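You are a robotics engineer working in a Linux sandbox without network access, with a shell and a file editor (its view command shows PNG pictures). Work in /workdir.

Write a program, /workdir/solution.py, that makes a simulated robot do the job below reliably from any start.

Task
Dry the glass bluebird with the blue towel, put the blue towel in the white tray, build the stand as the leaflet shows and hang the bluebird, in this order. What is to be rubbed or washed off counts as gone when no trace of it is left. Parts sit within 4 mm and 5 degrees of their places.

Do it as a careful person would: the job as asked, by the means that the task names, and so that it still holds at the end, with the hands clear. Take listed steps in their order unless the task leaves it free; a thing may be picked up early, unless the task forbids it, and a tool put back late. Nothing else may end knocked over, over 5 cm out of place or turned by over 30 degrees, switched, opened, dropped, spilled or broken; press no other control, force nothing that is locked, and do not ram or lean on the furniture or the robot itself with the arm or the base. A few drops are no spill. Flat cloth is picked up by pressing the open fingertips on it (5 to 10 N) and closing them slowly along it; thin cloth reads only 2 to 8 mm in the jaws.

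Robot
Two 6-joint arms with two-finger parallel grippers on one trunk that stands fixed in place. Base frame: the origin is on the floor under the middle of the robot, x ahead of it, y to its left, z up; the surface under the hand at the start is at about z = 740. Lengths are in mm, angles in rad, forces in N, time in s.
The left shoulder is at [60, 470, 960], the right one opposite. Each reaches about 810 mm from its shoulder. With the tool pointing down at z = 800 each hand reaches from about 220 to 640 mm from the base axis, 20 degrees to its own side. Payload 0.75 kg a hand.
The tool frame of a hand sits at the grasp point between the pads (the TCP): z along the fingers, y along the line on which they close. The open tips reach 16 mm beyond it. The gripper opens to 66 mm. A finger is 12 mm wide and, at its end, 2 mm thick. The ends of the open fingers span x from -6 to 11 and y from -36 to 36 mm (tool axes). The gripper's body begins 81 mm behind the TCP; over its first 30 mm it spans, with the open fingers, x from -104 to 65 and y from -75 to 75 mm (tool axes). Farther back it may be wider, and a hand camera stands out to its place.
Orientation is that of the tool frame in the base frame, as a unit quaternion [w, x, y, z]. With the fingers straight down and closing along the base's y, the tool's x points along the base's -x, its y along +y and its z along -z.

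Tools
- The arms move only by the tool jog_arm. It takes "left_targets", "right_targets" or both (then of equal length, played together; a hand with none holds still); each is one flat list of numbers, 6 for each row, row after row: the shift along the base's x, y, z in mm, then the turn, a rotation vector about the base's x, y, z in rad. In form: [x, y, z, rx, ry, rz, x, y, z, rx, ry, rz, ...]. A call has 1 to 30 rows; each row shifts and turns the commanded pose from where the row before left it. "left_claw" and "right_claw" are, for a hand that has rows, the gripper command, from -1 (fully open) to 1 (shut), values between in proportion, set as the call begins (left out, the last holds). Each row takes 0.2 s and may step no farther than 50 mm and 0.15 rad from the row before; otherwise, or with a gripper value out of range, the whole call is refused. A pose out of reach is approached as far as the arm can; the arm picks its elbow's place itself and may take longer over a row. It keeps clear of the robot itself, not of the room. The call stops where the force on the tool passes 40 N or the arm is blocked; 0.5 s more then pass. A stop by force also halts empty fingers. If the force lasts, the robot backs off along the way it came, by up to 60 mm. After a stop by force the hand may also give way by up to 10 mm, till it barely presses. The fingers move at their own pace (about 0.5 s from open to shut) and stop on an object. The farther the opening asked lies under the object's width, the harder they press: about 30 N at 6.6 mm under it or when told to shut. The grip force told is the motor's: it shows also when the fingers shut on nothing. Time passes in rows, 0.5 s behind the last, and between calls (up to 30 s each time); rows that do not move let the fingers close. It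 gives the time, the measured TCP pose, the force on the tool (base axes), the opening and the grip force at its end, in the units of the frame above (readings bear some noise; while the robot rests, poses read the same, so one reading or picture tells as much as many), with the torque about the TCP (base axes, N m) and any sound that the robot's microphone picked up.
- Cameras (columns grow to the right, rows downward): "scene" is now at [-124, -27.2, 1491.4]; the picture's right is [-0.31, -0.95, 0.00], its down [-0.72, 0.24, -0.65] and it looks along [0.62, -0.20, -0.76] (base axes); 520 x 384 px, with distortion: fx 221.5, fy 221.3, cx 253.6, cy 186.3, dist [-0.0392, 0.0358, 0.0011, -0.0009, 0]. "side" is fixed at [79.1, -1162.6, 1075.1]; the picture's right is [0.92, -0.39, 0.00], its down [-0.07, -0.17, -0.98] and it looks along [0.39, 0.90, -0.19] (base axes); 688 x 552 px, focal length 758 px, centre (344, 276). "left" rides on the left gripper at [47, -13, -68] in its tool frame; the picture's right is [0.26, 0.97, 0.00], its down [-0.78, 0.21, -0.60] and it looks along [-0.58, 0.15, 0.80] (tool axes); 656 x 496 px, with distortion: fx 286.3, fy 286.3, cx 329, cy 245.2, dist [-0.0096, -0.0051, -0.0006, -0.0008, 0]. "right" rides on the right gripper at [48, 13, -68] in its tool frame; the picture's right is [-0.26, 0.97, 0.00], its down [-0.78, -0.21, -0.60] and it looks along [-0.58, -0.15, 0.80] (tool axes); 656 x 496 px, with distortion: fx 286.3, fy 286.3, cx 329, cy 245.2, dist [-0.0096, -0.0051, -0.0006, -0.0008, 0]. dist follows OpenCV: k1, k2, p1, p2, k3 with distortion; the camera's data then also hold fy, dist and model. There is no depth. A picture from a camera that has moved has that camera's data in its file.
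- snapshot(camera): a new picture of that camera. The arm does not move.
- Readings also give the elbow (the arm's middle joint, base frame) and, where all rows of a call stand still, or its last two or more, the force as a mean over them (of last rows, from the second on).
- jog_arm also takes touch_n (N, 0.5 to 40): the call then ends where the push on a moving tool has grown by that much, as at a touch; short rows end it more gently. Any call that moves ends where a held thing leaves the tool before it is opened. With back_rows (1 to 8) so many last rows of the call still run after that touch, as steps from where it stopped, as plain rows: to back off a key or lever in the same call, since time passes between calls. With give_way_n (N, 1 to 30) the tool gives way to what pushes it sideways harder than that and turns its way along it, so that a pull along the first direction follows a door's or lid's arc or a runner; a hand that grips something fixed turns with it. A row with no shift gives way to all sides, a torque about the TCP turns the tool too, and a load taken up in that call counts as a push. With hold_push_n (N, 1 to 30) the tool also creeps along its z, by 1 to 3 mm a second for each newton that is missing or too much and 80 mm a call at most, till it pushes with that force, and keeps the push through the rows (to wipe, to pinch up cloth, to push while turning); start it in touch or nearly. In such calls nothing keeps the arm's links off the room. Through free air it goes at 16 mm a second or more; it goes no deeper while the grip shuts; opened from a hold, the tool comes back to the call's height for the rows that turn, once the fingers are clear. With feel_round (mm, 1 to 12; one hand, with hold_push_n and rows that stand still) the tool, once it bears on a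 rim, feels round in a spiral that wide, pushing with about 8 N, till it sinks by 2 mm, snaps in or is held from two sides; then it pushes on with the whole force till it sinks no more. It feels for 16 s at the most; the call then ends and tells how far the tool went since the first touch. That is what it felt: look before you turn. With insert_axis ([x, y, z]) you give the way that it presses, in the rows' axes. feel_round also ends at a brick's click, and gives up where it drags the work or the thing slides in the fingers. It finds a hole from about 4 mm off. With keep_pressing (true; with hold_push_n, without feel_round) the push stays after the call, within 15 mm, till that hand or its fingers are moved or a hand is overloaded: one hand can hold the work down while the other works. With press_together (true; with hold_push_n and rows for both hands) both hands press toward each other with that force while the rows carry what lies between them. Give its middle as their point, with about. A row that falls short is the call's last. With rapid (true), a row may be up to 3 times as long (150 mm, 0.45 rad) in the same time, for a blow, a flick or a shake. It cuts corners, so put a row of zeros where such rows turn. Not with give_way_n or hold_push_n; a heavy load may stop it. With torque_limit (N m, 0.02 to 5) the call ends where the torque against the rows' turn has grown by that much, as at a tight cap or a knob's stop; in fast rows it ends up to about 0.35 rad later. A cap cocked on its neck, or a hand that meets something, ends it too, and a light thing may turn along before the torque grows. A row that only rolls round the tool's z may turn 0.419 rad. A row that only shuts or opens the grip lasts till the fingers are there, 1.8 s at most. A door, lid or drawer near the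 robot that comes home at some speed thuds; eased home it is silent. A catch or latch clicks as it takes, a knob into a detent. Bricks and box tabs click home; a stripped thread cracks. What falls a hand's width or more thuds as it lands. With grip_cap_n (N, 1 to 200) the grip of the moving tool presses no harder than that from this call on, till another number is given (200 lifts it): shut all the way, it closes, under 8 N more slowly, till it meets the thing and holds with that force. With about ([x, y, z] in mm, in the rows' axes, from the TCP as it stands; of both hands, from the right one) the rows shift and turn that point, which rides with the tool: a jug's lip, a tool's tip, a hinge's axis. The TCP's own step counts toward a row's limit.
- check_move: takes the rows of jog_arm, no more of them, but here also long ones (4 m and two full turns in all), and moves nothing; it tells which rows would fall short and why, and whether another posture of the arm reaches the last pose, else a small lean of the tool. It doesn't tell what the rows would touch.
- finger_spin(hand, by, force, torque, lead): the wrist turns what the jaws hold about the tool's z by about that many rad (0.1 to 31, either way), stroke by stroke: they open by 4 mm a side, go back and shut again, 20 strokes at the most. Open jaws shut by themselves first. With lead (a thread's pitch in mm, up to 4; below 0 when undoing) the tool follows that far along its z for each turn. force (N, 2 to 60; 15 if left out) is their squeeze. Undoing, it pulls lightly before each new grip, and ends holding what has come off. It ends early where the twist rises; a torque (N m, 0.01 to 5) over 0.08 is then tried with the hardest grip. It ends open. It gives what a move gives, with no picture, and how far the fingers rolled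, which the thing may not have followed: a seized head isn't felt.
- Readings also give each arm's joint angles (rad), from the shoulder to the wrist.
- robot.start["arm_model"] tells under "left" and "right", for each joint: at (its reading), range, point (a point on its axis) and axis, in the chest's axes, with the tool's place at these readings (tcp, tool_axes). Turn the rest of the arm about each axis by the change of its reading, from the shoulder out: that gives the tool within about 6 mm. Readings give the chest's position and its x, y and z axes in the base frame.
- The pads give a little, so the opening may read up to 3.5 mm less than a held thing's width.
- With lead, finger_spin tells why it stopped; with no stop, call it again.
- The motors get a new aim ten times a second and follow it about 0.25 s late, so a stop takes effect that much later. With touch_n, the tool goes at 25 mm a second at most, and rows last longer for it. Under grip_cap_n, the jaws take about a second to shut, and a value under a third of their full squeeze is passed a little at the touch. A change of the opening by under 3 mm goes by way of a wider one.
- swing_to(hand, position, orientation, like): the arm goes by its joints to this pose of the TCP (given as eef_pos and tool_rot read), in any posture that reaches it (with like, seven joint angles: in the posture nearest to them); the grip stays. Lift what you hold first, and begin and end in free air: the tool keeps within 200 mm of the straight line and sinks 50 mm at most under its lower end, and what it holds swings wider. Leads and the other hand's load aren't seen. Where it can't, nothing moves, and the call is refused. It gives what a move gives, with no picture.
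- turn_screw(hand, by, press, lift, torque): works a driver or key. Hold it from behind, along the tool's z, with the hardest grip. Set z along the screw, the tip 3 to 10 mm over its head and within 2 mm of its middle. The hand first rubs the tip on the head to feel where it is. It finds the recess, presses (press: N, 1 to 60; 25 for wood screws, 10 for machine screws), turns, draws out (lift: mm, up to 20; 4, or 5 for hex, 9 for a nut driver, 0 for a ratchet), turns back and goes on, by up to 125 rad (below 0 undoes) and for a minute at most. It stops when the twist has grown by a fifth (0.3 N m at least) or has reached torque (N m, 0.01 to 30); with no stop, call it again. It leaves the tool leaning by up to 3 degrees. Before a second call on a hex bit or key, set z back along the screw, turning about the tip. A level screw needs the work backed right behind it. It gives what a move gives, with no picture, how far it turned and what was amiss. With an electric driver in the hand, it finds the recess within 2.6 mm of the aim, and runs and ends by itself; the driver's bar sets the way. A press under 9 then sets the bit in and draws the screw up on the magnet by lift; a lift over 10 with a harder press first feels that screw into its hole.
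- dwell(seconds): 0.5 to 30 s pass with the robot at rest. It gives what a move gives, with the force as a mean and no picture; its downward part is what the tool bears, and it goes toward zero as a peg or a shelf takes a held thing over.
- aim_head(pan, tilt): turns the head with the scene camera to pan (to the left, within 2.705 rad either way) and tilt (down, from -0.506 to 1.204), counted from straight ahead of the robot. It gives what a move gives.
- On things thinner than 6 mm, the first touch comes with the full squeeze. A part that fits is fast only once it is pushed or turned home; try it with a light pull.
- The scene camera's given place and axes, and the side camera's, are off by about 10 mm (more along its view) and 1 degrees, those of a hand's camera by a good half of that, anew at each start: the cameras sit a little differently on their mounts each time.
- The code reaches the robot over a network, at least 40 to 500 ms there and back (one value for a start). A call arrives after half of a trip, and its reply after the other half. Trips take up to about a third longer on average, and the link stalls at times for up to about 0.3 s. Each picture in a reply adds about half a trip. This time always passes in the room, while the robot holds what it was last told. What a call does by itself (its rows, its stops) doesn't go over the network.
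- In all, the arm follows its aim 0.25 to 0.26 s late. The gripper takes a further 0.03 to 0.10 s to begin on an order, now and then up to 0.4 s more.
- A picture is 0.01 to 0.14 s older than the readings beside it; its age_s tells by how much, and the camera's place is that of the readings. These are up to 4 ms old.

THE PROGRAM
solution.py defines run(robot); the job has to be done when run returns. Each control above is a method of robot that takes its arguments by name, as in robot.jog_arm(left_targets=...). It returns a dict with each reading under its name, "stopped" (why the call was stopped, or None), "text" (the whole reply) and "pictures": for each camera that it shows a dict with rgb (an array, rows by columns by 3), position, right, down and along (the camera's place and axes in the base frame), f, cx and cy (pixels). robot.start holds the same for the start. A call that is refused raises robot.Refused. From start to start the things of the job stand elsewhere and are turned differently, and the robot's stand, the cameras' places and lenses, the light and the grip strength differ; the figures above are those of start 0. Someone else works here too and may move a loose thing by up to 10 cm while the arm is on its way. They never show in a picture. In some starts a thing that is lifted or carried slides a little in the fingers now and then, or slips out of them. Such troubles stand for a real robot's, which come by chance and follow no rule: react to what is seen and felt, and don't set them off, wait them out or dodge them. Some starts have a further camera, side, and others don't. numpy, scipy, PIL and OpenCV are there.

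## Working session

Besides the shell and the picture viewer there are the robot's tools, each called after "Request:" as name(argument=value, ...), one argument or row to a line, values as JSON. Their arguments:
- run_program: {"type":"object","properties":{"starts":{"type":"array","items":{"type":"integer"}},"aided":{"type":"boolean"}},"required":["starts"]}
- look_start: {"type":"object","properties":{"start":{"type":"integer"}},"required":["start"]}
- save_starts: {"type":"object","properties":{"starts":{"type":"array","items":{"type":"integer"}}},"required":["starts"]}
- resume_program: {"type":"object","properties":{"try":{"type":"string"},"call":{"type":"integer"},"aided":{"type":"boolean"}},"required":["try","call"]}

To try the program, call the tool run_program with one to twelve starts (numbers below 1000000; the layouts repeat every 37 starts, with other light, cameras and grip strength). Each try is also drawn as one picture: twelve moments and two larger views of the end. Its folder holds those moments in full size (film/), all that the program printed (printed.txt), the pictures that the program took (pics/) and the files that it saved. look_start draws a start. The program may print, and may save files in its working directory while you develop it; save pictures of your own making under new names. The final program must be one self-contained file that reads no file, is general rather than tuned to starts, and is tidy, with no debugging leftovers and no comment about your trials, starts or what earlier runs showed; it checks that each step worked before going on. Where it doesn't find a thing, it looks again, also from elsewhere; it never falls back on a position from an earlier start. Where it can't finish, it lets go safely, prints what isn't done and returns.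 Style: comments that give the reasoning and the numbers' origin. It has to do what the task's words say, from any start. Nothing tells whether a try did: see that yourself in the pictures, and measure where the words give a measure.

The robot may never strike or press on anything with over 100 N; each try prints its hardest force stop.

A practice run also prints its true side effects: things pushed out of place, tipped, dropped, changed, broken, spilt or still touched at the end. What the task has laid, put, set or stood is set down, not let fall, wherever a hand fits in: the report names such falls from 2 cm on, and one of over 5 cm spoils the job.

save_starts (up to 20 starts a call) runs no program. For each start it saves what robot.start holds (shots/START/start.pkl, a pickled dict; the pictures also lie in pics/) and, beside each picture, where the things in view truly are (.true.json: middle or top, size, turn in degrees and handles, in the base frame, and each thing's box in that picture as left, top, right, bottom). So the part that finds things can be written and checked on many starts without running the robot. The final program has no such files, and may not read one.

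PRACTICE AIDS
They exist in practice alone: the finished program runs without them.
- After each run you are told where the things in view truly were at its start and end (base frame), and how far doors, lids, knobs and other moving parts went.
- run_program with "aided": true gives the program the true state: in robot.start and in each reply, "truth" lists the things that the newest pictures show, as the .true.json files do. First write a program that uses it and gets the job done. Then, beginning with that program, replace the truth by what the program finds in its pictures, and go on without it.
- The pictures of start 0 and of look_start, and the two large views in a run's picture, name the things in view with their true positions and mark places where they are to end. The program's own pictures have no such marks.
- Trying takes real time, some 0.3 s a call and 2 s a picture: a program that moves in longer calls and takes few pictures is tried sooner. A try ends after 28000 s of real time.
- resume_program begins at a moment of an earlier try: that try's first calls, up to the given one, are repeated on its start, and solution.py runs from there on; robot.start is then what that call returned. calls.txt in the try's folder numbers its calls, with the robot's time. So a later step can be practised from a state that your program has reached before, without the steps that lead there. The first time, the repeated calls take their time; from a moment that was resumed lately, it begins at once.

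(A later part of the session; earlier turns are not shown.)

```bash
cd /workdir && cat src/f_arm.py src/g_rig.py src/h_hands.py
```

```text
# ----------------------------------------------------------------------------------------------
# The arms. All poses given to an Arm are true ones; it turns them into commands.
# ----------------------------------------------------------------------------------------------
# A joint stays put until its command leads by the edge of a friction band: LAG_WIDTH to either
# side of a middle that gravity shifts by LAG_SAG for each 300 mm of the joint's lever. Both were
# measured in slow steps to and fro; they differ by a third from one start to another.
LAG_WIDTH = vec(0.002, 0.011, 0.006, 0.002, 0.003, 0.002)
LAG_SAG = vec(0, 0.011, 0.005, 0.012, 0.004, 0)
LAG_LOCAL = vec(0.0015, 0.004, 0.003, 0.003, 0.003, 0.002)      # what that leaves open at one posture
SEEN_STEP = vec(0.0011, 0.0011, 0.0013, 0.003, 0.002, 0.004)    # a smaller change is lost in the encoders' steps


def arm_jacobian(side, q):
    T = forward(side, q + 1e-4 * np.vstack([np.zeros(6), np.eye(6)]))[0]
    return np.c_[T[1:, :3, 3] - T[0, :3, 3], turn_of(T[1:, :3, :3] @ T[0, :3, :3].T)].T / 1e-4


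class Lag:
    """A Kalman filter on how far the commands lead the joints. Its state: the error of the tracked
    command (the robot never tells it), then for each joint the sag, the width and both edges' rest."""

    def __init__(self, side):
        self.side = side
        self.x = np.r_[np.zeros(6), LAG_SAG, LAG_WIDTH, np.zeros(12)]
        self.P = np.diag(np.r_[np.zeros(6), 0.3 * LAG_SAG, 0.3 * LAG_WIDTH, LAG_LOCAL, LAG_LOCAL] ** 2)

    def lose_command(self):
        self.P[:6], self.P[:, :6] = 0, 0
        self.P[:6, :6] = np.diag(loose(4.0, 0.012) ** 2)

    def rows(self, q, push):
        J = arm_jacobian(self.side, q)
        frame = np.eye(6)
        frame[3:, 3:] = forward(self.side, q)[0][:3, :3]
        return np.hstack([-np.linalg.solve(J, frame)] + [np.diag(d) for d in (J[2] / 300, push, (1 + push) / 2, (1 - push) / 2)])

    def lead(self, q, push):
        return self.rows(q, push) @ self.x

    def learn(self, q, push, lead, which, way):
        """Takes in the leads of the joints that slid; returns the tracked command's correction."""
        keep = np.exp(-0.02 - way / 0.4)
        self.x[18:] *= keep
        self.P[18:] *= keep
        self.P[:, 18:] *= keep
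        self.P[18:, 18:] += np.diag(np.tile(LAG_LOCAL, 2) ** 2) * (1 - keep ** 2)
        H = self.rows(q, push)[which]
        noise = (0.5 * SEEN_STEP + min(way, 0.3) * 0.008)[which]        # a fast joint coasts into its band
        gain = self.P @ H.T @ np.linalg.inv(H @ self.P @ H.T + np.diag(noise ** 2))
        self.x += gain @ np.clip(lead[which] - H @ self.x, -0.04, 0.04)
        self.P -= gain @ H @ self.P
        error, self.x[:6] = self.x[:6].copy(), 0
        return error


class Arm:
    def __init__(self, rig, side):
        self.rig, self.side, self.belief = rig, side, rig.belief
        self.held, self.grey = None, None
        self.lens = View(rig.last["pictures"][side])
        self.told_mount = inv(self.reading()) @ self.lens.told
        self.lag = Lag(side)
        self.belief.put(side, ARM_ERROR, ARM_SPREAD)
        self.belief.put(side + " slack", np.zeros(6), SLACK_SPREAD)
        self.belief.put(side + " camera", self.told_mount, MOUNT_SPREAD, side)
        self.belief.move_arm(side, inverse(side, self.reading()))
        self.guess_command()

    def guess_command(self):
        q, self.push = self.belief.joints[self.side], np.zeros(6)
        self.command = forward(self.side, q + self.lag.lead(q, self.push))[0]
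        self.lag.lose_command()

    def value(self, name):
        return self.rig.last[self.side + "_" + name]

    def reading(self):
        w, x, y, z = self.value("tool_rot")
        return pose(self.value("eef_pos"), Rotation.from_quat([x, y, z, w]).as_matrix())

    @property
    def tool(self):
        return self.belief[self.side]

    @property
    def opening(self):
        return max(float(self.value("finger_gap")), 0.0)

    def read_joints(self, T):
        """The joint readings at which the tool truly stands at T (any array of poses)."""
        want = inverse(self.side, T)
        q = want - self.belief.value[self.side][:6]
        for _ in range(3):
            q = q + np.nan_to_num(want - inverse(self.side, self.belief.tool_at(self.side, q)))
        return q

    @property
    def other(self):
        return self.rig.right if self.side == "left" else self.rig.left

    @property
    def posture(self):
        return inverse(self.side, self.tool)

    def balls(self, q, opening=None, load=True):
        T, elbow, wrist = forward(self.side, q)
        own = [finger_balls(self.opening if opening is None else opening), palm_balls(self.side)]
        if load and self.held:
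            own.append(moved_balls(self.belief.value[self.held], kind_of(self.held).balls))
        return np.concatenate([moved_balls(T, np.vstack(own)), link_balls(self.side, elbow, wrist)], -2)

    def room(self, q, ignore=(), opening=None, load=True):
        """The least gap to anything, the other arm included, for any array of true postures."""
        mine = self.balls(np.nan_to_num(q), opening, load)
        least = clearance(mine, self.rig.obstacles(ignore))
        if "other arm" not in ignore:
            theirs = self.other.balls(self.other.posture)
            flat_ = mine.reshape(-1, 4)
            square = (flat_[:, :3] ** 2).sum(1)[:, None] + (theirs[:, :3] ** 2).sum(1) - 2 * flat_[:, :3] @ theirs[:, :3].T
            gaps = (np.sqrt(np.maximum(square, 0)) - theirs[:, 3]).min(1) - flat_[:, 3]
            least = np.minimum(least, gaps.reshape(mine.shape[:-1]).min(-1) - 8)
        return np.where(joint_room(q) < -0.1, -1e3, least)

    def strain(self, T, opening, ignore=()):
        """A cost for each of an array of tool poses: it grows toward the joints' limits and toward
        things near the fingers or the arm, and is infinite where the empty hand cannot be."""
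        q = inverse(self.side, T)
        bend = joint_room(q)
        cost, ok = np.full(bend.shape, np.inf), bend > 0.02
        if ok.any():
            balls, n = self.balls(q[ok], opening, load=False), 2 * len(FINGER_BALLS)
            boxes = self.rig.obstacles(ignore)
            fingers, rest = clearance(balls[:, :n], boxes), clearance(balls[:, n:], boxes)
            cost[ok] = np.where((fingers > 0) & (rest > 3), 0.25 / (bend[ok] + 0.1) + 1 / (np.abs(fingers) + 0.7) + 8 / (np.abs(rest) + 3), np.inf)
        return cost

    def send(self, commands, **options):
        """Plays commanded poses; returns why the robot stopped, or None."""
        for k in range(0, len(commands), 30):
            rows = []
            for T in commands[k:k + 30]:
                rows += [float(x) for x in gap_between(self.command, T)]
                self.command = T
            reply = self.rig.call("jog_arm", **{self.side + "_targets": rows}, **options)
            stopped = reply["stopped"] or ("out of reach" if "out of reach" in reply["text"] else None)
            if stopped or "hold_push_n" in options:
                self.guess_command()
            if stopped:
                return stopped
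        return None

    def follow(self, poses, rest=1, **options):
        """Moves through true poses, one to a row. Each joint's command leads by what friction will
        hold back, and a first row takes that up where a joint turns round."""
        before = self.belief.joints[self.side]
        q = np.vstack([before, self.read_joints(np.array(poses))])
        if not np.isfinite(q).all():
            raise Trouble("a pose is out of the %s arm's reach" % self.side)
        commands, anchor, moved = [], before.copy(), np.zeros(6)
        for k in range(1, len(q)):
            ahead = q[min(k + 1, len(q) - 1)] - anchor
            moves = np.abs(ahead) > SEEN_STEP
            push = np.where(moves, np.sign(ahead), self.push if k > 1 else 0)
            anchor = np.where(moves, q[k], anchor)
            if k == 1 and np.any(push * (push - self.push)):
                commands.append(q[0] + self.lag.lead(q[0], push))
            moved = np.where(push == self.push, moved, 0) + q[k] - q[k - 1]
            self.push = push
            commands.append(q[k] + self.lag.lead(q[k], push))
        commands += commands[-1:] * rest
        rows, last = [], self.command
        for T in forward(self.side, np.array(commands))[0]:
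            d = gap_between(last, T)
            n = int(max(norm(d[:3]) / 49, norm(d[3:]) / 0.148)) + 1
            rows += [nudged(last, d * (k + 1) / n) for k in range(n)]
            last = T
        stopped = self.send(rows, **options)
        if not stopped and not self.rig.touching:
            now = self.belief.joints[self.side]
            short = (q[-1] - now) * self.push
            told = (moved * self.push - short > 0.5 * SEEN_STEP) | (short > SEEN_STEP)
            error = self.lag.learn(now, self.push, commands[-1] - now, told & (self.push != 0), norm(q[-1] - before))
            self.command = pose(self.command[:3, 3] + error[:3], self.command[:3, :3] @ turn(error[3:]))
        return stopped

    def line(self, T, speed=60.0, pivot=None, **options):
        """Straight to T; with pivot (tool frame) it is that point that goes straight."""
        P = pose(np.zeros(3) if pivot is None else pivot)
        start = self.tool @ P
        d = gap_between(start, T @ P)
        n = int(max(norm(d[:3]), 150 * norm(d[3:])) / (0.2 * speed)) + 1
        return self.follow([nudged(start, d * (k + 1) / n) @ inv(P) for k in range(n)], **options)

    def miss(self, T, point=(0, 0, 0)):
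        """How far a point of the tool frame is from where it would be at T."""
        return norm(at(self.tool, point) - at(T, point))

    def settle(self, T, tolerance=0.7, point=(0, 0, 0), speed=60.0):
        for _ in range(5):
            if self.miss(T, point) < tolerance and norm(gap_between(self.tool, T)[3:]) < 0.012 * tolerance:
                break
            stopped = self.line(T, speed)
            if stopped:
                raise Trouble("the %s arm was stopped: %s" % (self.side, stopped))

    def travel(self, T, margin=20.0, ignore=(), speed=180.0):
        """To T through free air; tells whether there was a way."""
        start, goal = self.posture, inverse(self.side, T)
        ends = np.array([start, goal])
        tight, places = self.room(ends, ignore) - 1.5, forward(self.side, ends)[0][:, :3, 3]
        if tight[1] < -1.5:
            return False

        def free(q):        # the margin may be less near an end that has less room itself
            far = np.linalg.norm(forward(self.side, q)[0][:, None, :3, 3] - places, axis=-1)
            return self.room(q, ignore) > np.minimum(margin, (tight + 0.15 * far).min(1))

        path = find_path(start, goal, free, self.rig.rng)
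        if path is None:
            return False
        dense = forward(self.side, np.vstack([np.linspace(a, b, int(norm(b - a) / 0.01) + 2)[1:] for a, b in zip(path, path[1:])]))[0]
        steps = np.maximum(np.linalg.norm(np.diff(dense[:, :3, 3], axis=0), axis=1),
                           300 * np.linalg.norm(np.diff(dense[:, :3, :3], axis=0), axis=(1, 2)) / np.sqrt(2))
        way = np.r_[0, np.cumsum(steps)]
        n = int(way[-1] / (0.2 * speed)) + 3
        share = np.arange(1, n + 1) / n
        share -= np.sin(2 * np.pi * share) / (2 * np.pi) * min(1.0, 3.0 / n + 0.15)    # ease in and out
        stopped = self.follow(dense[np.minimum(np.searchsorted(way, share * way[-1] - 1e-6), len(dense) - 1)])
        if stopped:
            raise Trouble("the %s arm was stopped: %s" % (self.side, stopped))
        return True

    def jaws(self, opening, rows=1, **options):
        return self.send([self.command] * rows, **{self.side + "_claw": float(np.clip(1 - opening / 33.0, -1, 1))}, **options)

    def look(self):
        view = View(self.rig.robot.snapshot(camera=self.side)["pictures"][self.side], 130.0 if self.grey is None else self.grey)
        self.belief.move_arm(self.side, inverse(self.side, view.told @ inv(self.told_mount)))
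        view.name, view.camera = self.side + " camera", self.belief[self.side + " camera"]
        view.hidden = finger_mask(view, self.belief.value[view.name], self.opening)
        view.arms = self.other.balls(self.other.posture, load=False)
        if self.grey is None:       # the first look is at the table, and the exposure never changes
            colour = view.table_colour().astype(np.float32)
            self.grey, view.rgb = 130.0 * colour, view.rgb / colour
        return view


# ----------------------------------------------------------------------------------------------
# The robot as a whole: what stands in its way, and looking
# ----------------------------------------------------------------------------------------------
ROOM = {"table": Box((150, -1500, 600), (1200, 900, TABLE)), "platform": Box((-400, -700, 600), (185, 700, 835))}


class Rig:
    def __init__(self, robot):
        self.robot, self.last = robot, robot.start
        self.rng, self.belief, self.touching = np.random.default_rng(1), Belief(), False
        self.left, self.right = Arm(self, "left"), Arm(self, "right")

    def call(self, name, **arguments):
        self.last = getattr(self.robot, name)(**arguments)
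        for arm in (self.left, self.right):
            q = inverse(arm.side, arm.reading())
            if np.isfinite(q).all():
                self.belief.move_arm(arm.side, q)
        return self.last

    def things(self):
        return [name for name in self.belief.value if name.split()[-1] in KINDS and kind_of(name).solids]

    def obstacles(self, ignore=()):
        boxes = [box for name, box in ROOM.items() if name not in ignore]
        for name in self.things():
            if name not in ignore and name not in (self.left.held, self.right.held):
                boxes += [box.moved(self.belief[name]) for box in kind_of(name).solids]
        return boxes

    def viewpoints(self, arm, points, distance, worth=None, through=(), margin=22.0):
        """Tool poses, best first, from which the hand's camera has the points in free sight, from
        not much farther than distance. worth rates the lines from the points to the camera;
        through names the things that the points belong to."""
        points, n = np.reshape(points, (-1, 3)), 6000
        mount, lens = self.belief.value[arm.side + " camera"], arm.lens
        lens.hidden = finger_mask(lens, mount, arm.opening)
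        # Draw the tool's axes about the outward direction, and the spot in the picture.
        out = points.mean(0) - SHOULDER[arm.side]
        R = tool_axes(np.arctan2(out[1], out[0]) + self.rng.normal(size=n) * 0.9, self.rng.uniform(-0.3, 1.9, n), self.rng.uniform(-2.9, 2.9, n))
        spot = self.rng.uniform((-0.55, -0.6, 1), (0.55, 0.4, 1), (n, 3))
        far = distance * np.exp(self.rng.uniform(0, 0.8, n))
        sight = (R @ (unit(spot) @ mount[:3, :3].T)[..., None])[..., 0] * far[:, None]
        T = pose(points.mean(0) - sight - R @ mount[:3, 3], R)
        q = inverse(arm.side, T)
        keep = (joint_room(q) > 0.03) & (sight[:, 2] < 0.25 * far)
        T, q, sight, far = T[keep], q[keep], sight[keep], far[keep]
        cameras = T @ mount
        eyes = cameras[:, None, :3, 3]
        pixels = lens.pixel((points - eyes) @ cameras[:, :3, :3], np.eye(4))
        seen = np.all([lens.sees(pixels + d) for d in ((25, 0), (-25, 0), (0, 25), (0, -25))], 0)
        seen &= ~balls_block(arm.other.balls(arm.other.posture, load=False), points, eyes)
        for box in self.obstacles(("table", *through)):
            seen &= box.entry(points, eyes - points) > 1
        score = 4 * seen.mean(1) - np.log(far / distance) - 0.12 * np.linalg.norm(q - arm.posture, axis=1)
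        score += worth(-sight) if worth else -sight[:, 2] / far
        best = [k for k in np.argsort(-score)[:400] if seen[k].any()]
        for k in range(0, len(best), 50):
            yield from T[best[k:k + 50]][arm.room(q[best[k:k + 50]]) > margin]

    def view(self, arm, points, distance, worth=None, through=(), margin=22.0):
        for T in itertools.islice(self.viewpoints(arm, points, distance, worth, through, margin), 0, 60, 12):
            if arm.travel(T, margin):
                return arm.look()
        return None

    def match(self, view, name, tries=2):
        """Corrects the belief by the thing's edges in the view, if they are where they should be."""
        near = [other for other in self.things() if other != name]
        fit = self.belief.fit([view], [name], near, tries, self.rng)
        good = fit.count >= 12 and fit.share > 0.45 and fit.surprise < 40
        if good:
            self.belief.accept(fit)
        return good


# ----------------------------------------------------------------------------------------------
# Picking up, lining up and letting go
# ----------------------------------------------------------------------------------------------
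HOME = {"left": pose((300, 400, 1050), tool_axes(0, 0)), "right": pose((300, -560, 1050), tool_axes(0, 0))}
BACK = pose((0, 0, -35))        # from a grasp to where the hand begins its straight way in


class Hands(Rig):
    def park(self, arm):
        if arm.miss(HOME[arm.side]) > 30 and not arm.travel(HOME[arm.side]):
            raise Trouble("the %s arm has no free way back" % arm.side)

    def go(self, arm, T, margin=18.0, ignore=(), speed=180.0):
        """Travels to T; the other arm makes room if it must."""
        if arm.room(inverse(arm.side, T), ignore) < min(30, arm.room(inverse(arm.side, T), (*ignore, "other arm")) - 1):
            self.park(arm.other)
        if not arm.travel(T, margin, ignore, speed):
            self.park(arm.other)
            if not arm.travel(T, margin / 2, ignore, speed):
                raise Trouble("no free way for the %s arm" % arm.side)

    def grasp_costs(self, arm, name, places, opening, rise=30.0, ignore=(), grasps=None):
        """For each of the thing's places and each grasp, the strain there, on the way in and lifted."""
        G = kind_of(name).grasps.poses if grasps is None else grasps
        T, ignore = np.asarray(places)[:, None] @ G, (name, *ignore)
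        cost = arm.strain(T, opening, ignore)
        for other in (T @ BACK, shifted(T, rise * EZ)):
            ok = np.isfinite(cost)
            cost[ok] = np.maximum(cost[ok], arm.strain(other[ok], opening, ignore))
        return cost

    def choose(self, name, goals, arms, rise=30.0):
        """The arm and grasp that suit both the thing's present place and one of the goals."""
        grasps, best = kind_of(name).grasps, (np.inf, None, None, None)
        width = grasps.widths.max()
        for arm in arms:
            here = grasps.costs + self.grasp_costs(arm, name, [self.belief[name]], width + 18, rise)[0]
            able = np.flatnonzero(np.isfinite(here))
            if len(able):
                cost = here[able] + self.grasp_costs(arm, name, goals, width + 10, grasps=grasps.poses[able])
                j, k = np.unravel_index(cost.argmin(), cost.shape)
                best = min(best, (cost[j, k], arm, able[k], j), key=lambda entry: entry[0])
        return best

    def take(self, arm, name, k):
        """Shuts the jaws on the thing with its grasp k."""
        belief, grasps = self.belief, kind_of(name).grasps
        G, width = grasps.poses[k], grasps.widths[k]
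        arm.jaws(min(width + (10 if name == "bird" else 18), 66))
        self.go(arm, belief[name] @ G @ BACK)
        if not self.match(arm.look(), name, 4):
            raise Trouble("the %s is not where it was" % name)
        arm.line(belief[name] @ G @ pose((0, 0, -14)), 40)
        self.match(arm.look(), name)
        arm.line(belief[name] @ G, 25)
        arm.settle(belief[name] @ G, 1.0, speed=25)
        off = gap_between(np.eye(4), inv(arm.tool) @ belief[name] @ G) * (1, 0, 1, 0, 1, 0)     # the pads square it up
        self.touching = True
        arm.jaws(0)
        if not -4.0 < arm.opening - width < 3.0:
            raise Trouble("the jaws read %.1f mm on the %s" % (arm.opening, name))
        held = nudged(np.eye(4), off) @ inv(G)
        belief.put(name, held, spread_about(vec(1.5, 0.2, 1.5, 0.012, 0.04, 0.012), held[:3, 3]), arm.side)
        arm.held = name

    def may_have_slid(self, arm, amount=1.0):
        lever = self.belief.value[arm.held][:3, 3]
        self.belief.loosen(arm.held, spread_about(amount * vec(2.5, 0.05, 2.5, 0.002, 0.04, 0.002), lever))

    def tool_for(self, arm, place):
        """The tool pose that puts the held thing at place."""
        return place @ inv(self.belief.value[arm.held])

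    def watch(self, watcher, name, point, target, also=(), distance=140.0, steepest=0.7):
        """Takes the watcher to where it learns most about how a point of one thing lies to the target."""
        known = np.linalg.inv(self.belief.between(name, point, target) + 0.01 * np.eye(3))

        def worth(lines):
            e, blur = unit(lines), 0.1 + 0.0012 * np.linalg.norm(lines, axis=1)
            left = np.linalg.inv(known + (np.eye(3) - e[:, :, None] * e[:, None, :]) / blur[:, None, None] ** 2)
            slope = np.maximum(0.3 - e[:, 2], e[:, 2] - steepest).clip(0)
            return -0.8 * np.log(left[:, 0, 0] + left[:, 1, 1] + 0.3 * left[:, 2, 2]) - 8 * slope

        spots = at(self.belief[name], point) + np.vstack([np.zeros(3), 18 * np.eye(3), -18 * np.eye(3)])
        view = self.view(watcher, spots, distance, worth, (target, name, *also))
        return view is not None and [self.match(view, other) for other in (*also, target, name)]
```

```bash
cd /workdir && cat dev/aid.py dev/e2.py dev/e3.py; cat dev/mk.sh dev/last.sh dev/show.py dev/ts.py dev/th.py dev/tb.py
```

```text
import pickle, copy, time
np.set_printoptions(precision=1,suppress=True,linewidth=170)
LOG=[]; CALLS=[]; TAG=['']
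def thing(truth,n): return [t for t in truth if t['name']==n][0]
_look=Arm.look
def look(self):
    v=_look(self)
    LOG.append(dict(name=TAG[0],side=self.side,jpg=cv2.imencode('.png',np.clip(v.rgb*110,0,255).astype(np.uint8))[1],view={k:x for k,x in v.__dict__.items() if k not in('rgb','hidden','maps')},opening=self.opening,
       value=copy.deepcopy(self.belief.value),parent=dict(self.belief.parent),joints=dict(self.belief.joints),slot=dict(self.belief.slot),P=self.belief.P.astype(np.float32),clock=self.rig.last['clock'],fits=[]))
    v.entry=LOG[-1]
    return v
Arm.look=look
_fit=Belief.fit
def fit(self,views,names,*a,**k):
    f=_fit(self,views,names,*a,**k)
    if hasattr(views[0],'entry'):
        val=self.changed(f.step)
        views[0].entry['fits'].append(dict(names=list(names),share=f.share,count=f.count,surprise=f.surprise,camera=self.frame(views[0].name,val),poses=[self.frame(n,val) for n in names]))
    return f
Belief.fit=fit
_call=Rig.call
def call(self,name,**a):
    o=_call(self,name,**a)
    CALLS.append(dict(name=name,tag=TAG[0],args=a,reply={k:v for k,v in o.items() if k!='pictures'},cmd={x.side:x.command.copy() for x in (self.left,self.right)},tool={x.side:x.tool for x in (self.left,self.right)}))
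    return o
Rig.call=call
def save(): pickle.dump(LOG,open('log.pkl','wb')); pickle.dump(CALLS,open('calls.pkl','wb'))
def F(arm): return np.round(arm.value('wrist_force'),1)
def true_poses(truth):
    out={}
    for t in truth:
        n=t['name']; c=np.array(t.get('centre',t.get('top',[0,0,0])),float); yaw=np.radians(t.get('yaw',0))
        R=about(2,yaw)@about(0,np.radians(t.get('tilt',0)))
        if n=='slate stand base': out['base']=flat(*c[:2],yaw)
        if n=='glass bluebird': out['bird']=flat(*c[:2],yaw,785); out['block']=flat(*c[:2],yaw)
        if n=='dish': out['tray']=flat(*c[:2],yaw)
        if n=='blue towel': out['towel']=flat(*c[:2],0)
        if n=='oak cross bar': out['bar']=pose(c,R)
        if n=='brass hook': out['hook']=pose(c-R@vec(0,-18,-1),R)
        if n=='bluebird stand leaflet': out['leaflet']=flat(*(c-R@vec(0,96,0))[:2],yaw)
    u=sorted([t['centre'] for t in truth if t['name']=='brass upright'],key=lambda c:-c[1])
    for k,c in enumerate(u): out['%s upright'%('first','second')[k]]=flat(*c[:2],0,744)
    if u: out['holder']=flat(*u[0][:2],-np.pi/2)
    return out
def calibrate(rig,arms,n=4):
    b=rig.belief
    for arm in arms:
        h=arm.side; TAG[0]='fing'
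        for g in (45,66):
            arm.jaws(g); v=arm.look(); v.hidden[:]=False
            names=['%s finger%+d'%(h,s) for s in (-1,1)]
            for s,nm in zip((-1,1),names): b.put(nm,pose((0,s*arm.opening/2,0)),loose(.05,.0005),h)
            b.accept(b.fit([v],names,tries=6,rng=rig.rng))
        home=arm.tool; TAG[0]='cal'; used=[]
        for k in range(n):
            pts=at(b['base'],[(x,y,22) for x in (-90,90) for y in (-40,40)])
            v=rig.view(arm,pts,230,lambda s: 0.7*unit(s)[:,2]+2*np.min([np.linalg.norm(unit(s)-u,axis=1) for u in used]+[np.ones(len(s))],0),['base'],45 if k==0 else 30)
            used.append(unit(v.camera[:3,3]-b['base'][:3,3])); ok=rig.match(v,'base',20); print('cal',h[0],ok,end=' ')
        arm.travel(home)
    print()
def setup(rig):
    P=true_poses(rig.robot.start['truth'])
    if 'leaflet' not in P: P['leaflet']=flat(P['base'][0,3]+115,P['base'][1,3]-30,-np.pi/2)
    for n,T in P.items():
        if n=='hook': rig.belief.put(n,T,loose(2,.06))
        elif 'upright' in n: rig.belief.put(n,T,vec(1,1,.5,.01,.01,.001))
        else: rig.belief.put(n,T,lying(1,.012))
    return rig
def towel_to_tray(rig):
    b=rig.belief; g=KINDS['towel'].grasps; R=rig.right
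    goals=np.array([shifted(b['tray']@pose(R=about(2,a)),(0,0,28)) for a in (np.pi/2,-np.pi/2)])
    cost=g.costs+R.strain(b['towel']@g.poses,66,('towel','table'))+R.strain(goals[:,None]@g.poses,66,('towel','tray'))
    j,k=np.unravel_index(cost.argmin(),cost.shape); G=b['towel']@g.poses[k]
    R.travel(shifted(G,(0,0,50))); rig.touching=True
    R.line(shifted(G,(0,0,-8)),40)
    for o in (50,35,20,8,0): R.jaws(o)
    R.line(shifted(G,(0,0,130)),60); rig.touching=False
    E=goals[j]@g.poses[k]; b.put('towel',flat(0,2000,0),lying(1,1))
    R.travel(shifted(E,(0,0,100)),80); R.line(E); R.jaws(66,2); R.line(shifted(E,(0,0,100)))
    b.put('towel',b['tray']@pose(R=about(2,np.pi/2)),lying(5,.1))
def drag(rig):
    b=rig.belief; L,R=rig.left,rig.right
    g=KINDS['base'].grasps; B=b['base']; TAG[0]='base'; total=wrap(np.pi-yaw_of(B))
    path=[B]; n=18
    for k in range(n): path.append(path[-1]@pose((-100,0,0))@pose((3.5,0,0),about(2,total/n))@pose((100,0,0)))
    path=np.array(path); best=None
    for arm in (L,R):
        c=g.costs+arm.strain(path[::3,None]@g.poses,30,('base',)).max(0)+np.where(g.poses[:,0,3]>0,0,np.inf)
        if best is None or c.min()<best[0]: best=(c.min(),arm,c.argmin())
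    c,arm,k=best; G=g.poses[k]; rig.take(arm,'base',k); arm.follow(path[1:]@G)
    arm.jaws(40); T=b['base']; arm.held=None; b.put('base',flat(*T[:2,3],yaw_of(T)-.08*np.sign(total)),lying(4,.06)); arm.line(arm.tool@BACK); rig.touching=False
    print('base',rig.match(arm.look(),'base',20),b['base'][:2,3],np.degrees(yaw_of(b['base'])))
SEAT=4.
def sd(b,n,p,t): return np.sqrt(np.diag(b.between(n,np.array(p,float),t))).round(2)
def off(A,B): return gap_between(A,B)*vec(1,1,1,57.3,57.3,57.3)
def rod(rig,name,x):
    b=rig.belief; L,R=rig.left,rig.right; TAG[0]='rod'
    goals=np.array([b['base']@pose((x,0,SEAT),about(2,a)) for a in degrees(0,360,15)])
    c,arm,k,j=rig.choose(name,goals,[R],45)
    rig.take(arm,name,k)
    arm.line(shifted(arm.tool,(0,0,50)),40); rig.touching=False; rig.match(arm.look(),name)
    place=lambda h: b['base']@pose((x,0,SOCKET_TOP+h),about(2,np.radians(15*j)))
    rig.go(arm,rig.tool_for(arm,place(30))); rig.may_have_slid(arm)
    arm.line(rig.tool_for(arm,place(10)),40); TAG[0]='watch'
    for i in range(2): print(rig.watch(L,name,vec(0,0,0),'base'),end='')
    for h in (5,2):
        arm.line(rig.tool_for(arm,place(h)),20); v=L.look(); rig.match(v,'base'); rig.match(v,name)
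    print(off(place(0),b[name]),end=' ')
    rig.touching=True; TAG[0]='ins'
    arm.line(rig.tool_for(arm,place(-7)),15); print('down',gap_between(place(0),b[name])[:3],end=' ')
    if gap_between(place(0),b[name])[2]>-3:
        arm.send([arm.command]*2,hold_push_n=8,feel_round=4,insert_axis=[0,0,-1]); print(rig.last['text'][:260]); print('felt',gap_between(place(0),b[name])[:3],F(arm)); L.look()
    arm.line(rig.tool_for(arm,place(-33)),25); print(gap_between(place(0),b[name])[:3],F(arm))
    arm.jaws(30); arm.held=None; b.put(name,pose((x,0,SEAT)),vec(.2,.2,.2,.012,.012,.001),'base'); arm.line(arm.tool@BACK); rig.touching=False
RODS=('first upright','second upright')
def bar(rig):
    b=rig.belief; L,R=rig.left,rig.right; TAG[0]='bar'; name='bar'
    flips=[about(2,a)@about(0,c) for a in (0,np.pi) for c in (0,np.pi)]; H=SEAT+ROD_SHOULDER+8
    c,arm,k,j=rig.choose(name,[b['base']@pose((0,0,H),f) for f in flips],[R]); G=KINDS[name].grasps.poses[k]; print('bar',c,G[:3,3],G[:3,2])
    rig.take(arm,name,k); print('gap',arm.opening)
    arm.line(shifted(arm.tool,(0,0,40)),40); rig.touching=False; print(rig.match(arm.look(),name),off(inv(G),b.value[name]))
    def place(h):
        tips=[at(b[r],(0,0,ROD_LENGTH)) for r in RODS]; d=tips[1]-tips[0]
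        return pose((tips[0]+tips[1])/2+(8+h)*EZ,about(2,np.arctan2(d[1],d[0]))@flips[j])
    rig.go(arm,rig.tool_for(arm,place(30))); rig.may_have_slid(arm); arm.line(rig.tool_for(arm,place(10)),40); TAG[0]='wbar'
    for i in range(4):
        r=RODS[i%2]; pt=at(inv(b[name]),at(b[r],(0,0,ROD_LENGTH+10)))
        print(rig.watch(L,name,pt,r,('base',RODS[1-i%2])),[at(b.value[q],(0,0,206)) for q in RODS])
    def ends(): return [at(inv(b['base']),at(b[name],at(inv(place(0)),at(b[r],(0,0,206)))))-at(b.value[r],(0,0,206)) for r in RODS]
    for h in (5,2):
        arm.line(rig.tool_for(arm,place(h)),20); v=L.look(); print([rig.match(v,q) for q in (*RODS,name)],ends())
    rig.touching=True; TAG[0]='ibar'
    for h in (-7,-14,-23):
        arm.line(rig.tool_for(arm,place(h)),15); print('down',ends(),F(arm)); L.look()
    arm.jaws(34); arm.held=None; b.put(name,pose((0,0,H)),vec(2,2,.5,.02,.005,.02),'base'); arm.line(arm.tool@BACK); rig.touching=False
    print(rig.match(arm.look(),name),b.value[name][:3,3])
def hook(rig):
    b=rig.belief; L,R=rig.left,rig.right; TAG[0]='hook'; name='hook'
    place=lambda h: b['bar']@pose((0,0,8+PEG+h))
    c,arm,k,j=rig.choose(name,[place(-PEG)],[R])
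    if arm is None: raise Trouble('no hook grasp')
    G=KINDS[name].grasps.poses[k]; print('hook',c,G[:3,3],G[:3,2])
    for i in range(2): print(rig.watch(R,name,vec(0,0,7),'base',steepest=.95),end='')
    rig.take(arm,name,k); print('gap',arm.opening)
    arm.line(shifted(arm.tool,(0,0,40)),40); rig.touching=False; print(rig.match(arm.look(),name,4),off(inv(G),b.value[name]))
    rig.go(arm,rig.tool_for(arm,place(30))); rig.may_have_slid(arm); arm.line(rig.tool_for(arm,place(10)),40); TAG[0]='whook'
    print(rig.match(arm.look(),name,4))
    for i in range(3): print(rig.watch(L,name,vec(0,0,-PEG),'bar',distance=120),off(place(0),b[name]),sd(b,name,(0,0,-PEG),'bar'))
    for h in (5,2):
        arm.line(rig.tool_for(arm,place(h)),20); v=L.look(); print([rig.match(v,q) for q in ('bar',name)],off(place(0),b[name]))
    rig.touching=True; TAG[0]='ihook'
    for h in (-7,-14,-22):
        arm.line(rig.tool_for(arm,place(h)),15); print('down',off(place(0),b[name]),F(arm)); L.look()
    arm.jaws(30); arm.held=None; b.put(name,pose((0,0,8)),vec(.3,.3,.5,.03,.03,.05),'bar'); b.loosen('bar',vec(1.5,1.5,.1,.01,.001,.01)); arm.line(arm.tool@BACK); rig.touching=False
    v=arm.look(); print(rig.match(v,'bar'),rig.match(v,name),off(pose((0,0,8)),b.value[name]))
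def bird(rig):
    b=rig.belief; L,R=rig.left,rig.right; TAG[0]='bird'; name='bird'; rig.park(R)
    def place(p): return pose(at(b['hook'],p),b['base'][:3,:3]@about(0,np.pi/2))@pose(-RING)
    c,arm,k,j=rig.choose(name,[place(WIRE[2])],[L])
    if arm is None: raise Trouble('no bird grasp')
    G=KINDS[name].grasps.poses[k]; print('bird',c,G[:3,2])
    rig.take(arm,name,k); print('gap',arm.opening,off(inv(G),b.value[name]))
    arm.line(shifted(arm.tool,(0,0,15)),20); rig.may_have_slid(arm); print(rig.match(arm.look(),name,4),off(inv(G),b.value[name]),arm.opening)
    arm.line(shifted(arm.tool,(0,0,40)),40); rig.touching=False
    rig.go(arm,rig.tool_for(arm,place((0,-85,8))),speed=100); rig.may_have_slid(arm); print(rig.match(arm.look(),name,4),off(inv(G),b.value[name]),arm.opening)
    arm.line(rig.tool_for(arm,place((0,-54,8))),40); TAG[0]='wbird'
    for i in range(2): print(rig.watch(R,name,RING,'hook',('bar',),distance=170),off(place((0,-54,8)),b[name]),sd(b,name,RING,'hook'))
    TAG[0]='ibird'
    for p in ((0,-48,8),(0,-40,5.5),(0,-30.3,1.4),(0,-30.3,-5)):
        arm.line(rig.tool_for(arm,place(p)),15); print(at(inv(b['hook']),at(b[name],RING)),F(arm)); R.look()
    rig.touching=True; arm.jaws(54,3); arm.held=None; R.look(); arm.line(arm.tool@pose((0,0,-60)),30); R.look(); arm.look(); arm.line(arm.tool@pose((0,0,-60)),30); rig.call('dwell',seconds=4); arm.look(); R.look()
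def run(robot):
  try:
    rig=Hands(robot); setup(rig); b=rig.belief; L,R=rig.left,rig.right
    calibrate(rig,[R,L],3); rig.park(L)
    TAG[0]='towel'; towel_to_tray(rig); rig.park(R); drag(rig)
    rod(rig,'first upright',-SOCKET_X); rod(rig,'second upright',SOCKET_X); bar(rig); hook(rig); bird(rig)
  except Trouble as e: print('TROUBLE',e)
  finally: save()
def zone(x,y,hx=130,hy=180): return np.array([(x+a*hx,y+c*hy,TABLE) for a in (-1,0,1) for c in (-1,0,1)])
def novel(used,w=2): return lambda s: 0.7*unit(s)[:,2]+w*np.min([np.linalg.norm(unit(s)-u,axis=1) for u in used]+[np.ones(len(s))],0)
def run(robot):
  try:
    rig=Hands(robot); setup(rig); b=rig.belief; L,R=rig.left,rig.right
    print(json.dumps([t for t in robot.start['truth'] if t['name'] in ('glass bluebird',)]))
    ROOM['unknown']=Box((200,-1500,600),(1200,900,955)); ROOM['unknown2']=Box((590,-1500,600),(1200,900,1015))
    names=rig.things()
    for arm,zs in ((R,[(520,-20),(470,-250),(620,-350),(520,-100)]),(L,[(520,0),(420,170),(560,80)])):
        if arm is R: rig.park(L)
        used=[]
        for k,z in enumerate(zs):
            TAG[0]='survey'; v=rig.view(arm,zone(*z),380,novel(used,1 if k else 0),names+['unknown','unknown2'],25); used.append(unit(v.camera[:3,3]-vec(*z,TABLE)))
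            if k==0:
                h=arm.side
                for g in (45,66):
                    TAG[0]='fing'; arm.jaws(g); w=arm.look(); w.hidden[:]=False
                    nm2=['%s finger%+d'%(h,s) for s in (-1,1)]
                    for s,nm in zip((-1,1),nm2): b.put(nm,pose((0,s*arm.opening/2,0)),loose(.05,.0005),h)
                    f=b.fit([w],nm2,tries=6,rng=rig.rng); b.accept(f); print('f%.2f'%f.share,end=' ')
                TAG[0]='survey'; v=arm.look()
            print(arm.side[0],[int(rig.match(v,n,20 if n=='base' and k<2 else 3)) for n in ('base','tray','holder','bar','bird')],end=' ')
        rig.park(arm)
    del ROOM['unknown'],ROOM['unknown2']
    if 'hook' not in b.value:
        b.put('hook',flat(*{2:(768,-353),7:(638,-357)}[HOOKLESS(b)],0,750),loose(3,.1))
    used=[]; TAG[0]='hook'
    c=at(b['hook'],(0,-18,-1)); pts=c+np.vstack([np.zeros(3),30*np.eye(3)[:2],-30*np.eye(3)[:2]])
    for d in (200,120,120,120):
        v=rig.view(R,pts,d,novel(used),['hook','bar']); used.append(unit(v.camera[:3,3]-c)); rig.match(v,'bar'); rig.match(v,'holder'); rig.match(v,'tray')
    rig.park(R); used=[]; TAG[0]='bird'
    for d in (130,130):
        v=rig.view(L,at(b['bird'],[(x,y,4) for x in (-40,40) for y in (-70,0,70)]),d,novel(used,.5),['bird','block']); used.append(unit(v.camera[:3,3]-b['bird'][:3,3])); print(rig.match(v,'bird',6),end=' ')
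    print(L.grey,R.grey,rig.last['clock'])
  except Trouble as e: print('TROUBLE',e)
  finally: save()
def HOOKLESS(b): return 2 if b['bar'][0,3]>700 else 7
import json
#!/bin/sh
cd /workdir; cat src/*.py dev/aid.py dev/${1:-e1}.py > solution.py; python3 -m py_compile solution.py
#!/bin/sh
cd /workdir; n=$(ls runs | tail -1 | cut -c1-3); for d in runs/${n}_*; do echo "== $d"; cat $d/printed.txt; done
exec(open('/workdir/dev/dv.py').read())
import sys
# usage: show.py RUN cols scale [tags or index ranges a:b]  (draws the fits)
L=load('/workdir/runs/%s/log.pkl'%sys.argv[1]); want=sys.argv[4:]
def pick(k,l):
    for w in want:
        if w==l['name'] or w==str(k): return True
        if ':' in w:
            a,b=w.split(':'); 
            if k in range(len(L))[int(a) if a else None:int(b) if b else None]: return True
    return not want
ims=[]
for k,l in enumerate(L):
    if not pick(k,l): continue
    v,b=relog(l); im=np.clip(v.rgb[...,::-1]*135,0,255).astype(np.uint8).copy(); txt='%d %s %s'%(k,l['name'],l['side'][0])
    for j,f in enumerate(l.get('fits',[])):
        if not os.environ.get('RAW'): draw(v,f['camera'],[(kind_of(n).edges,T) for n,T in zip(f['names'],f['poses'])],im=im,col=(0,255,0) if f['share']>.62 else (0,0,255))
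        cv2.putText(im,'%s %.2f/%d/%.0f'%(f['names'][0],f['share'],f['count'],f['surprise']),(5,485-22*j),0,.7,(0,255,255),2)
    ims.append(cv2.putText(im,txt,(5,20),0,.7,(0,0,255),2))
mont(ims,int(sys.argv[2]),sc=float(sys.argv[3]))
exec(open('/workdir/dev/dv.py').read())
import time,json
rng=np.random.default_rng(0); kinds=sys.argv[1].split(','); res={k:[] for k in kinds}; bad=[]
for d in sorted(glob.glob('runs/015_*')):
    L=load(d+'/log.pkl'); fin=L[-1]
    for i,l in enumerate(L):
        if l['name']!='survey' or not l['fits']: continue
        v,b=relog(l); v.rgb=np.minimum(v.rgb,v.rgb.max((0,1)).min()); cam=l['fits'][-1]['camera']
        vt,bt=relog(l,fin)
        for k in kinds:
            t0=time.time()
            known=[n for n in sys.argv[2].split(',') if n and n!=k] if len(sys.argv)>2 else []
            S=Search(v,[bx.moved(b[n]) for n in known for bx in kind_of(n).solids],rng); T,sc=S.find(k,KINDS[k].rests)
            P=np.vstack([p for _,p in LOOKS[k]]); true=fin['value'][k]
            px=v.pixel(at(true,P),cam); vis=v.sees(px).mean()
            err=999 if T is None else min(np.linalg.norm(v.pixel(at(T@pose(R=about(2,a)),P))-px,axis=1).mean() for a in {'bar':(0,np.pi),'tray':np.arange(4)*np.pi/2}.get(k,(0,)))
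            res[k].append((sc,err,vis,time.time()-t0))
            if (err>12 and sc>.66) or (vis>.9 and (sc<.7 or err>12)):
                im=np.clip(v.rgb[...,::-1]*135,0,255).astype(np.uint8).copy()
                if T is not None:
                  for c,p in LOOKS[k]:
                    for u in v.pixel(at(T,p)): cv2.circle(im,(int(u[0]),int(u[1])),2,(0,0,255) if c[:3]=='not' else (0,255,0),-1)
                bad.append(cv2.putText(im,'%s %d %s %.2f e%.0f'%(d[-2:],i,k,sc,err),(5,25),0,.9,(0,255,255),2))
for k,r in res.items():
    r=np.array(r); ok=r[:,1]<12
    print(k,'t%.2f'%r[:,3].mean(),'full views',(r[:,2]>.9).sum(),'found',(ok&(r[:,2]>.9)).sum(),'right scores',np.percentile(r[ok&(r[:,2]>.9),0],[0,10,50,90]) if (ok&(r[:,2]>.9)).any() else None,'wrong top',np.sort(r[~ok,0])[-6:])
print(len(bad))
if bad: mont(bad[:20],5,sc=.48)
exec(open('/workdir/dev/dv.py').read())
import time,json
rng=np.random.default_rng(0); ims=[]
def covers(b): return [bx.moved(b[n]) for n in ('first upright','second upright','bird','block','leaflet') for bx in kind_of(n).solids]+[bx.moved(b['base']) for bx in KINDS['base'].solids[1:]]
for d in sorted(glob.glob('runs/015_*')):
    L=load(d+'/log.pkl'); S=[]; out=[]
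    for i,l in enumerate(L):
        if l['name'] not in('survey','hook') or not l['fits']: continue
        v,b=relog(l); v.rgb=np.minimum(v.rgb,v.rgb.max((0,1)).min()); v.camera=l['fits'][-1]['camera']
        s=Search(v,covers(b),rng); c=at(L[-1]['value']['hook'],(0,0,7))
        if l['name']=='survey':
            lu=s.lumps(); e=np.linalg.norm((lu-c)[:,:2],axis=1); out.append('%s%d/%d'%('' if v.sees(v.pixel(c)) else '-',np.argmax(e<35) if (e<35).any() else -1,len(lu)))
        else: S.append((s,b,l))
    print(d[-2:],' '.join(out),end=' | ')
    for pair in ((0,1),(1,2),(2,3)):
        t0=time.time(); T,m=find_hook([S[k][0] for k in pair],c,rng); s,b,l=S[pair[1]]; v=s.view
        if T is None: print('none',end=' '); continue
        g=gap_between(b['hook'],T); tru=b['hook']
        b.put('hook',T,loose(1.5,.08)); f=b.fit([v],['hook'],['bar','holder'],3,rng); b.accept(f); g2=gap_between(tru,b['hook'])
        print('m%.2f e%.1f/%.0f s%.2f e%.1f/%.0f'%(m,norm(g[:3]),57*norm(g[3:]),f.share,norm(g2[:3]),57*norm(g2[3:])),end=';  ')
        u=v.pixel(at(T,(0,-15,0))).astype(int); im=cv2.copyMakeBorder(draw(v,b[v.name],[(HOOK,b['hook'])],col=(255,0,0)),100,100,100,100,0)
        ims.append(cv2.putText(im[u[1]+15:u[1]+185,u[0]+15:u[0]+185].copy(),d[-2:],(3,15),0,.5,(0,0,255),1))
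    print('%.1fs'%(time.time()-t0))
mont(ims,9)
exec(open('/workdir/dev/dv.py').read())
rng=np.random.default_rng(0); np.set_printoptions(precision=0,nanstr='-')
for r,tag in [('010_start5','after'),('010_start12','after')]+[(os.path.basename(d),'bird') for d in sorted(glob.glob('runs/015*'))]:
    for l in [l for l in load('/workdir/runs/%s/log.pkl'%r) if l['name']==tag]:
        v,b=relog(l); b.loosen('bird',lying(2,.02)); f=b.fit([v],['bird'],[],4,rng); b.accept(f); v.camera=b[v.name]
        print(r[-7:],' '.join('%3s'%('-' if np.isnan(g) else int(100*g)) for g in glints(v,b['bird'])))
```

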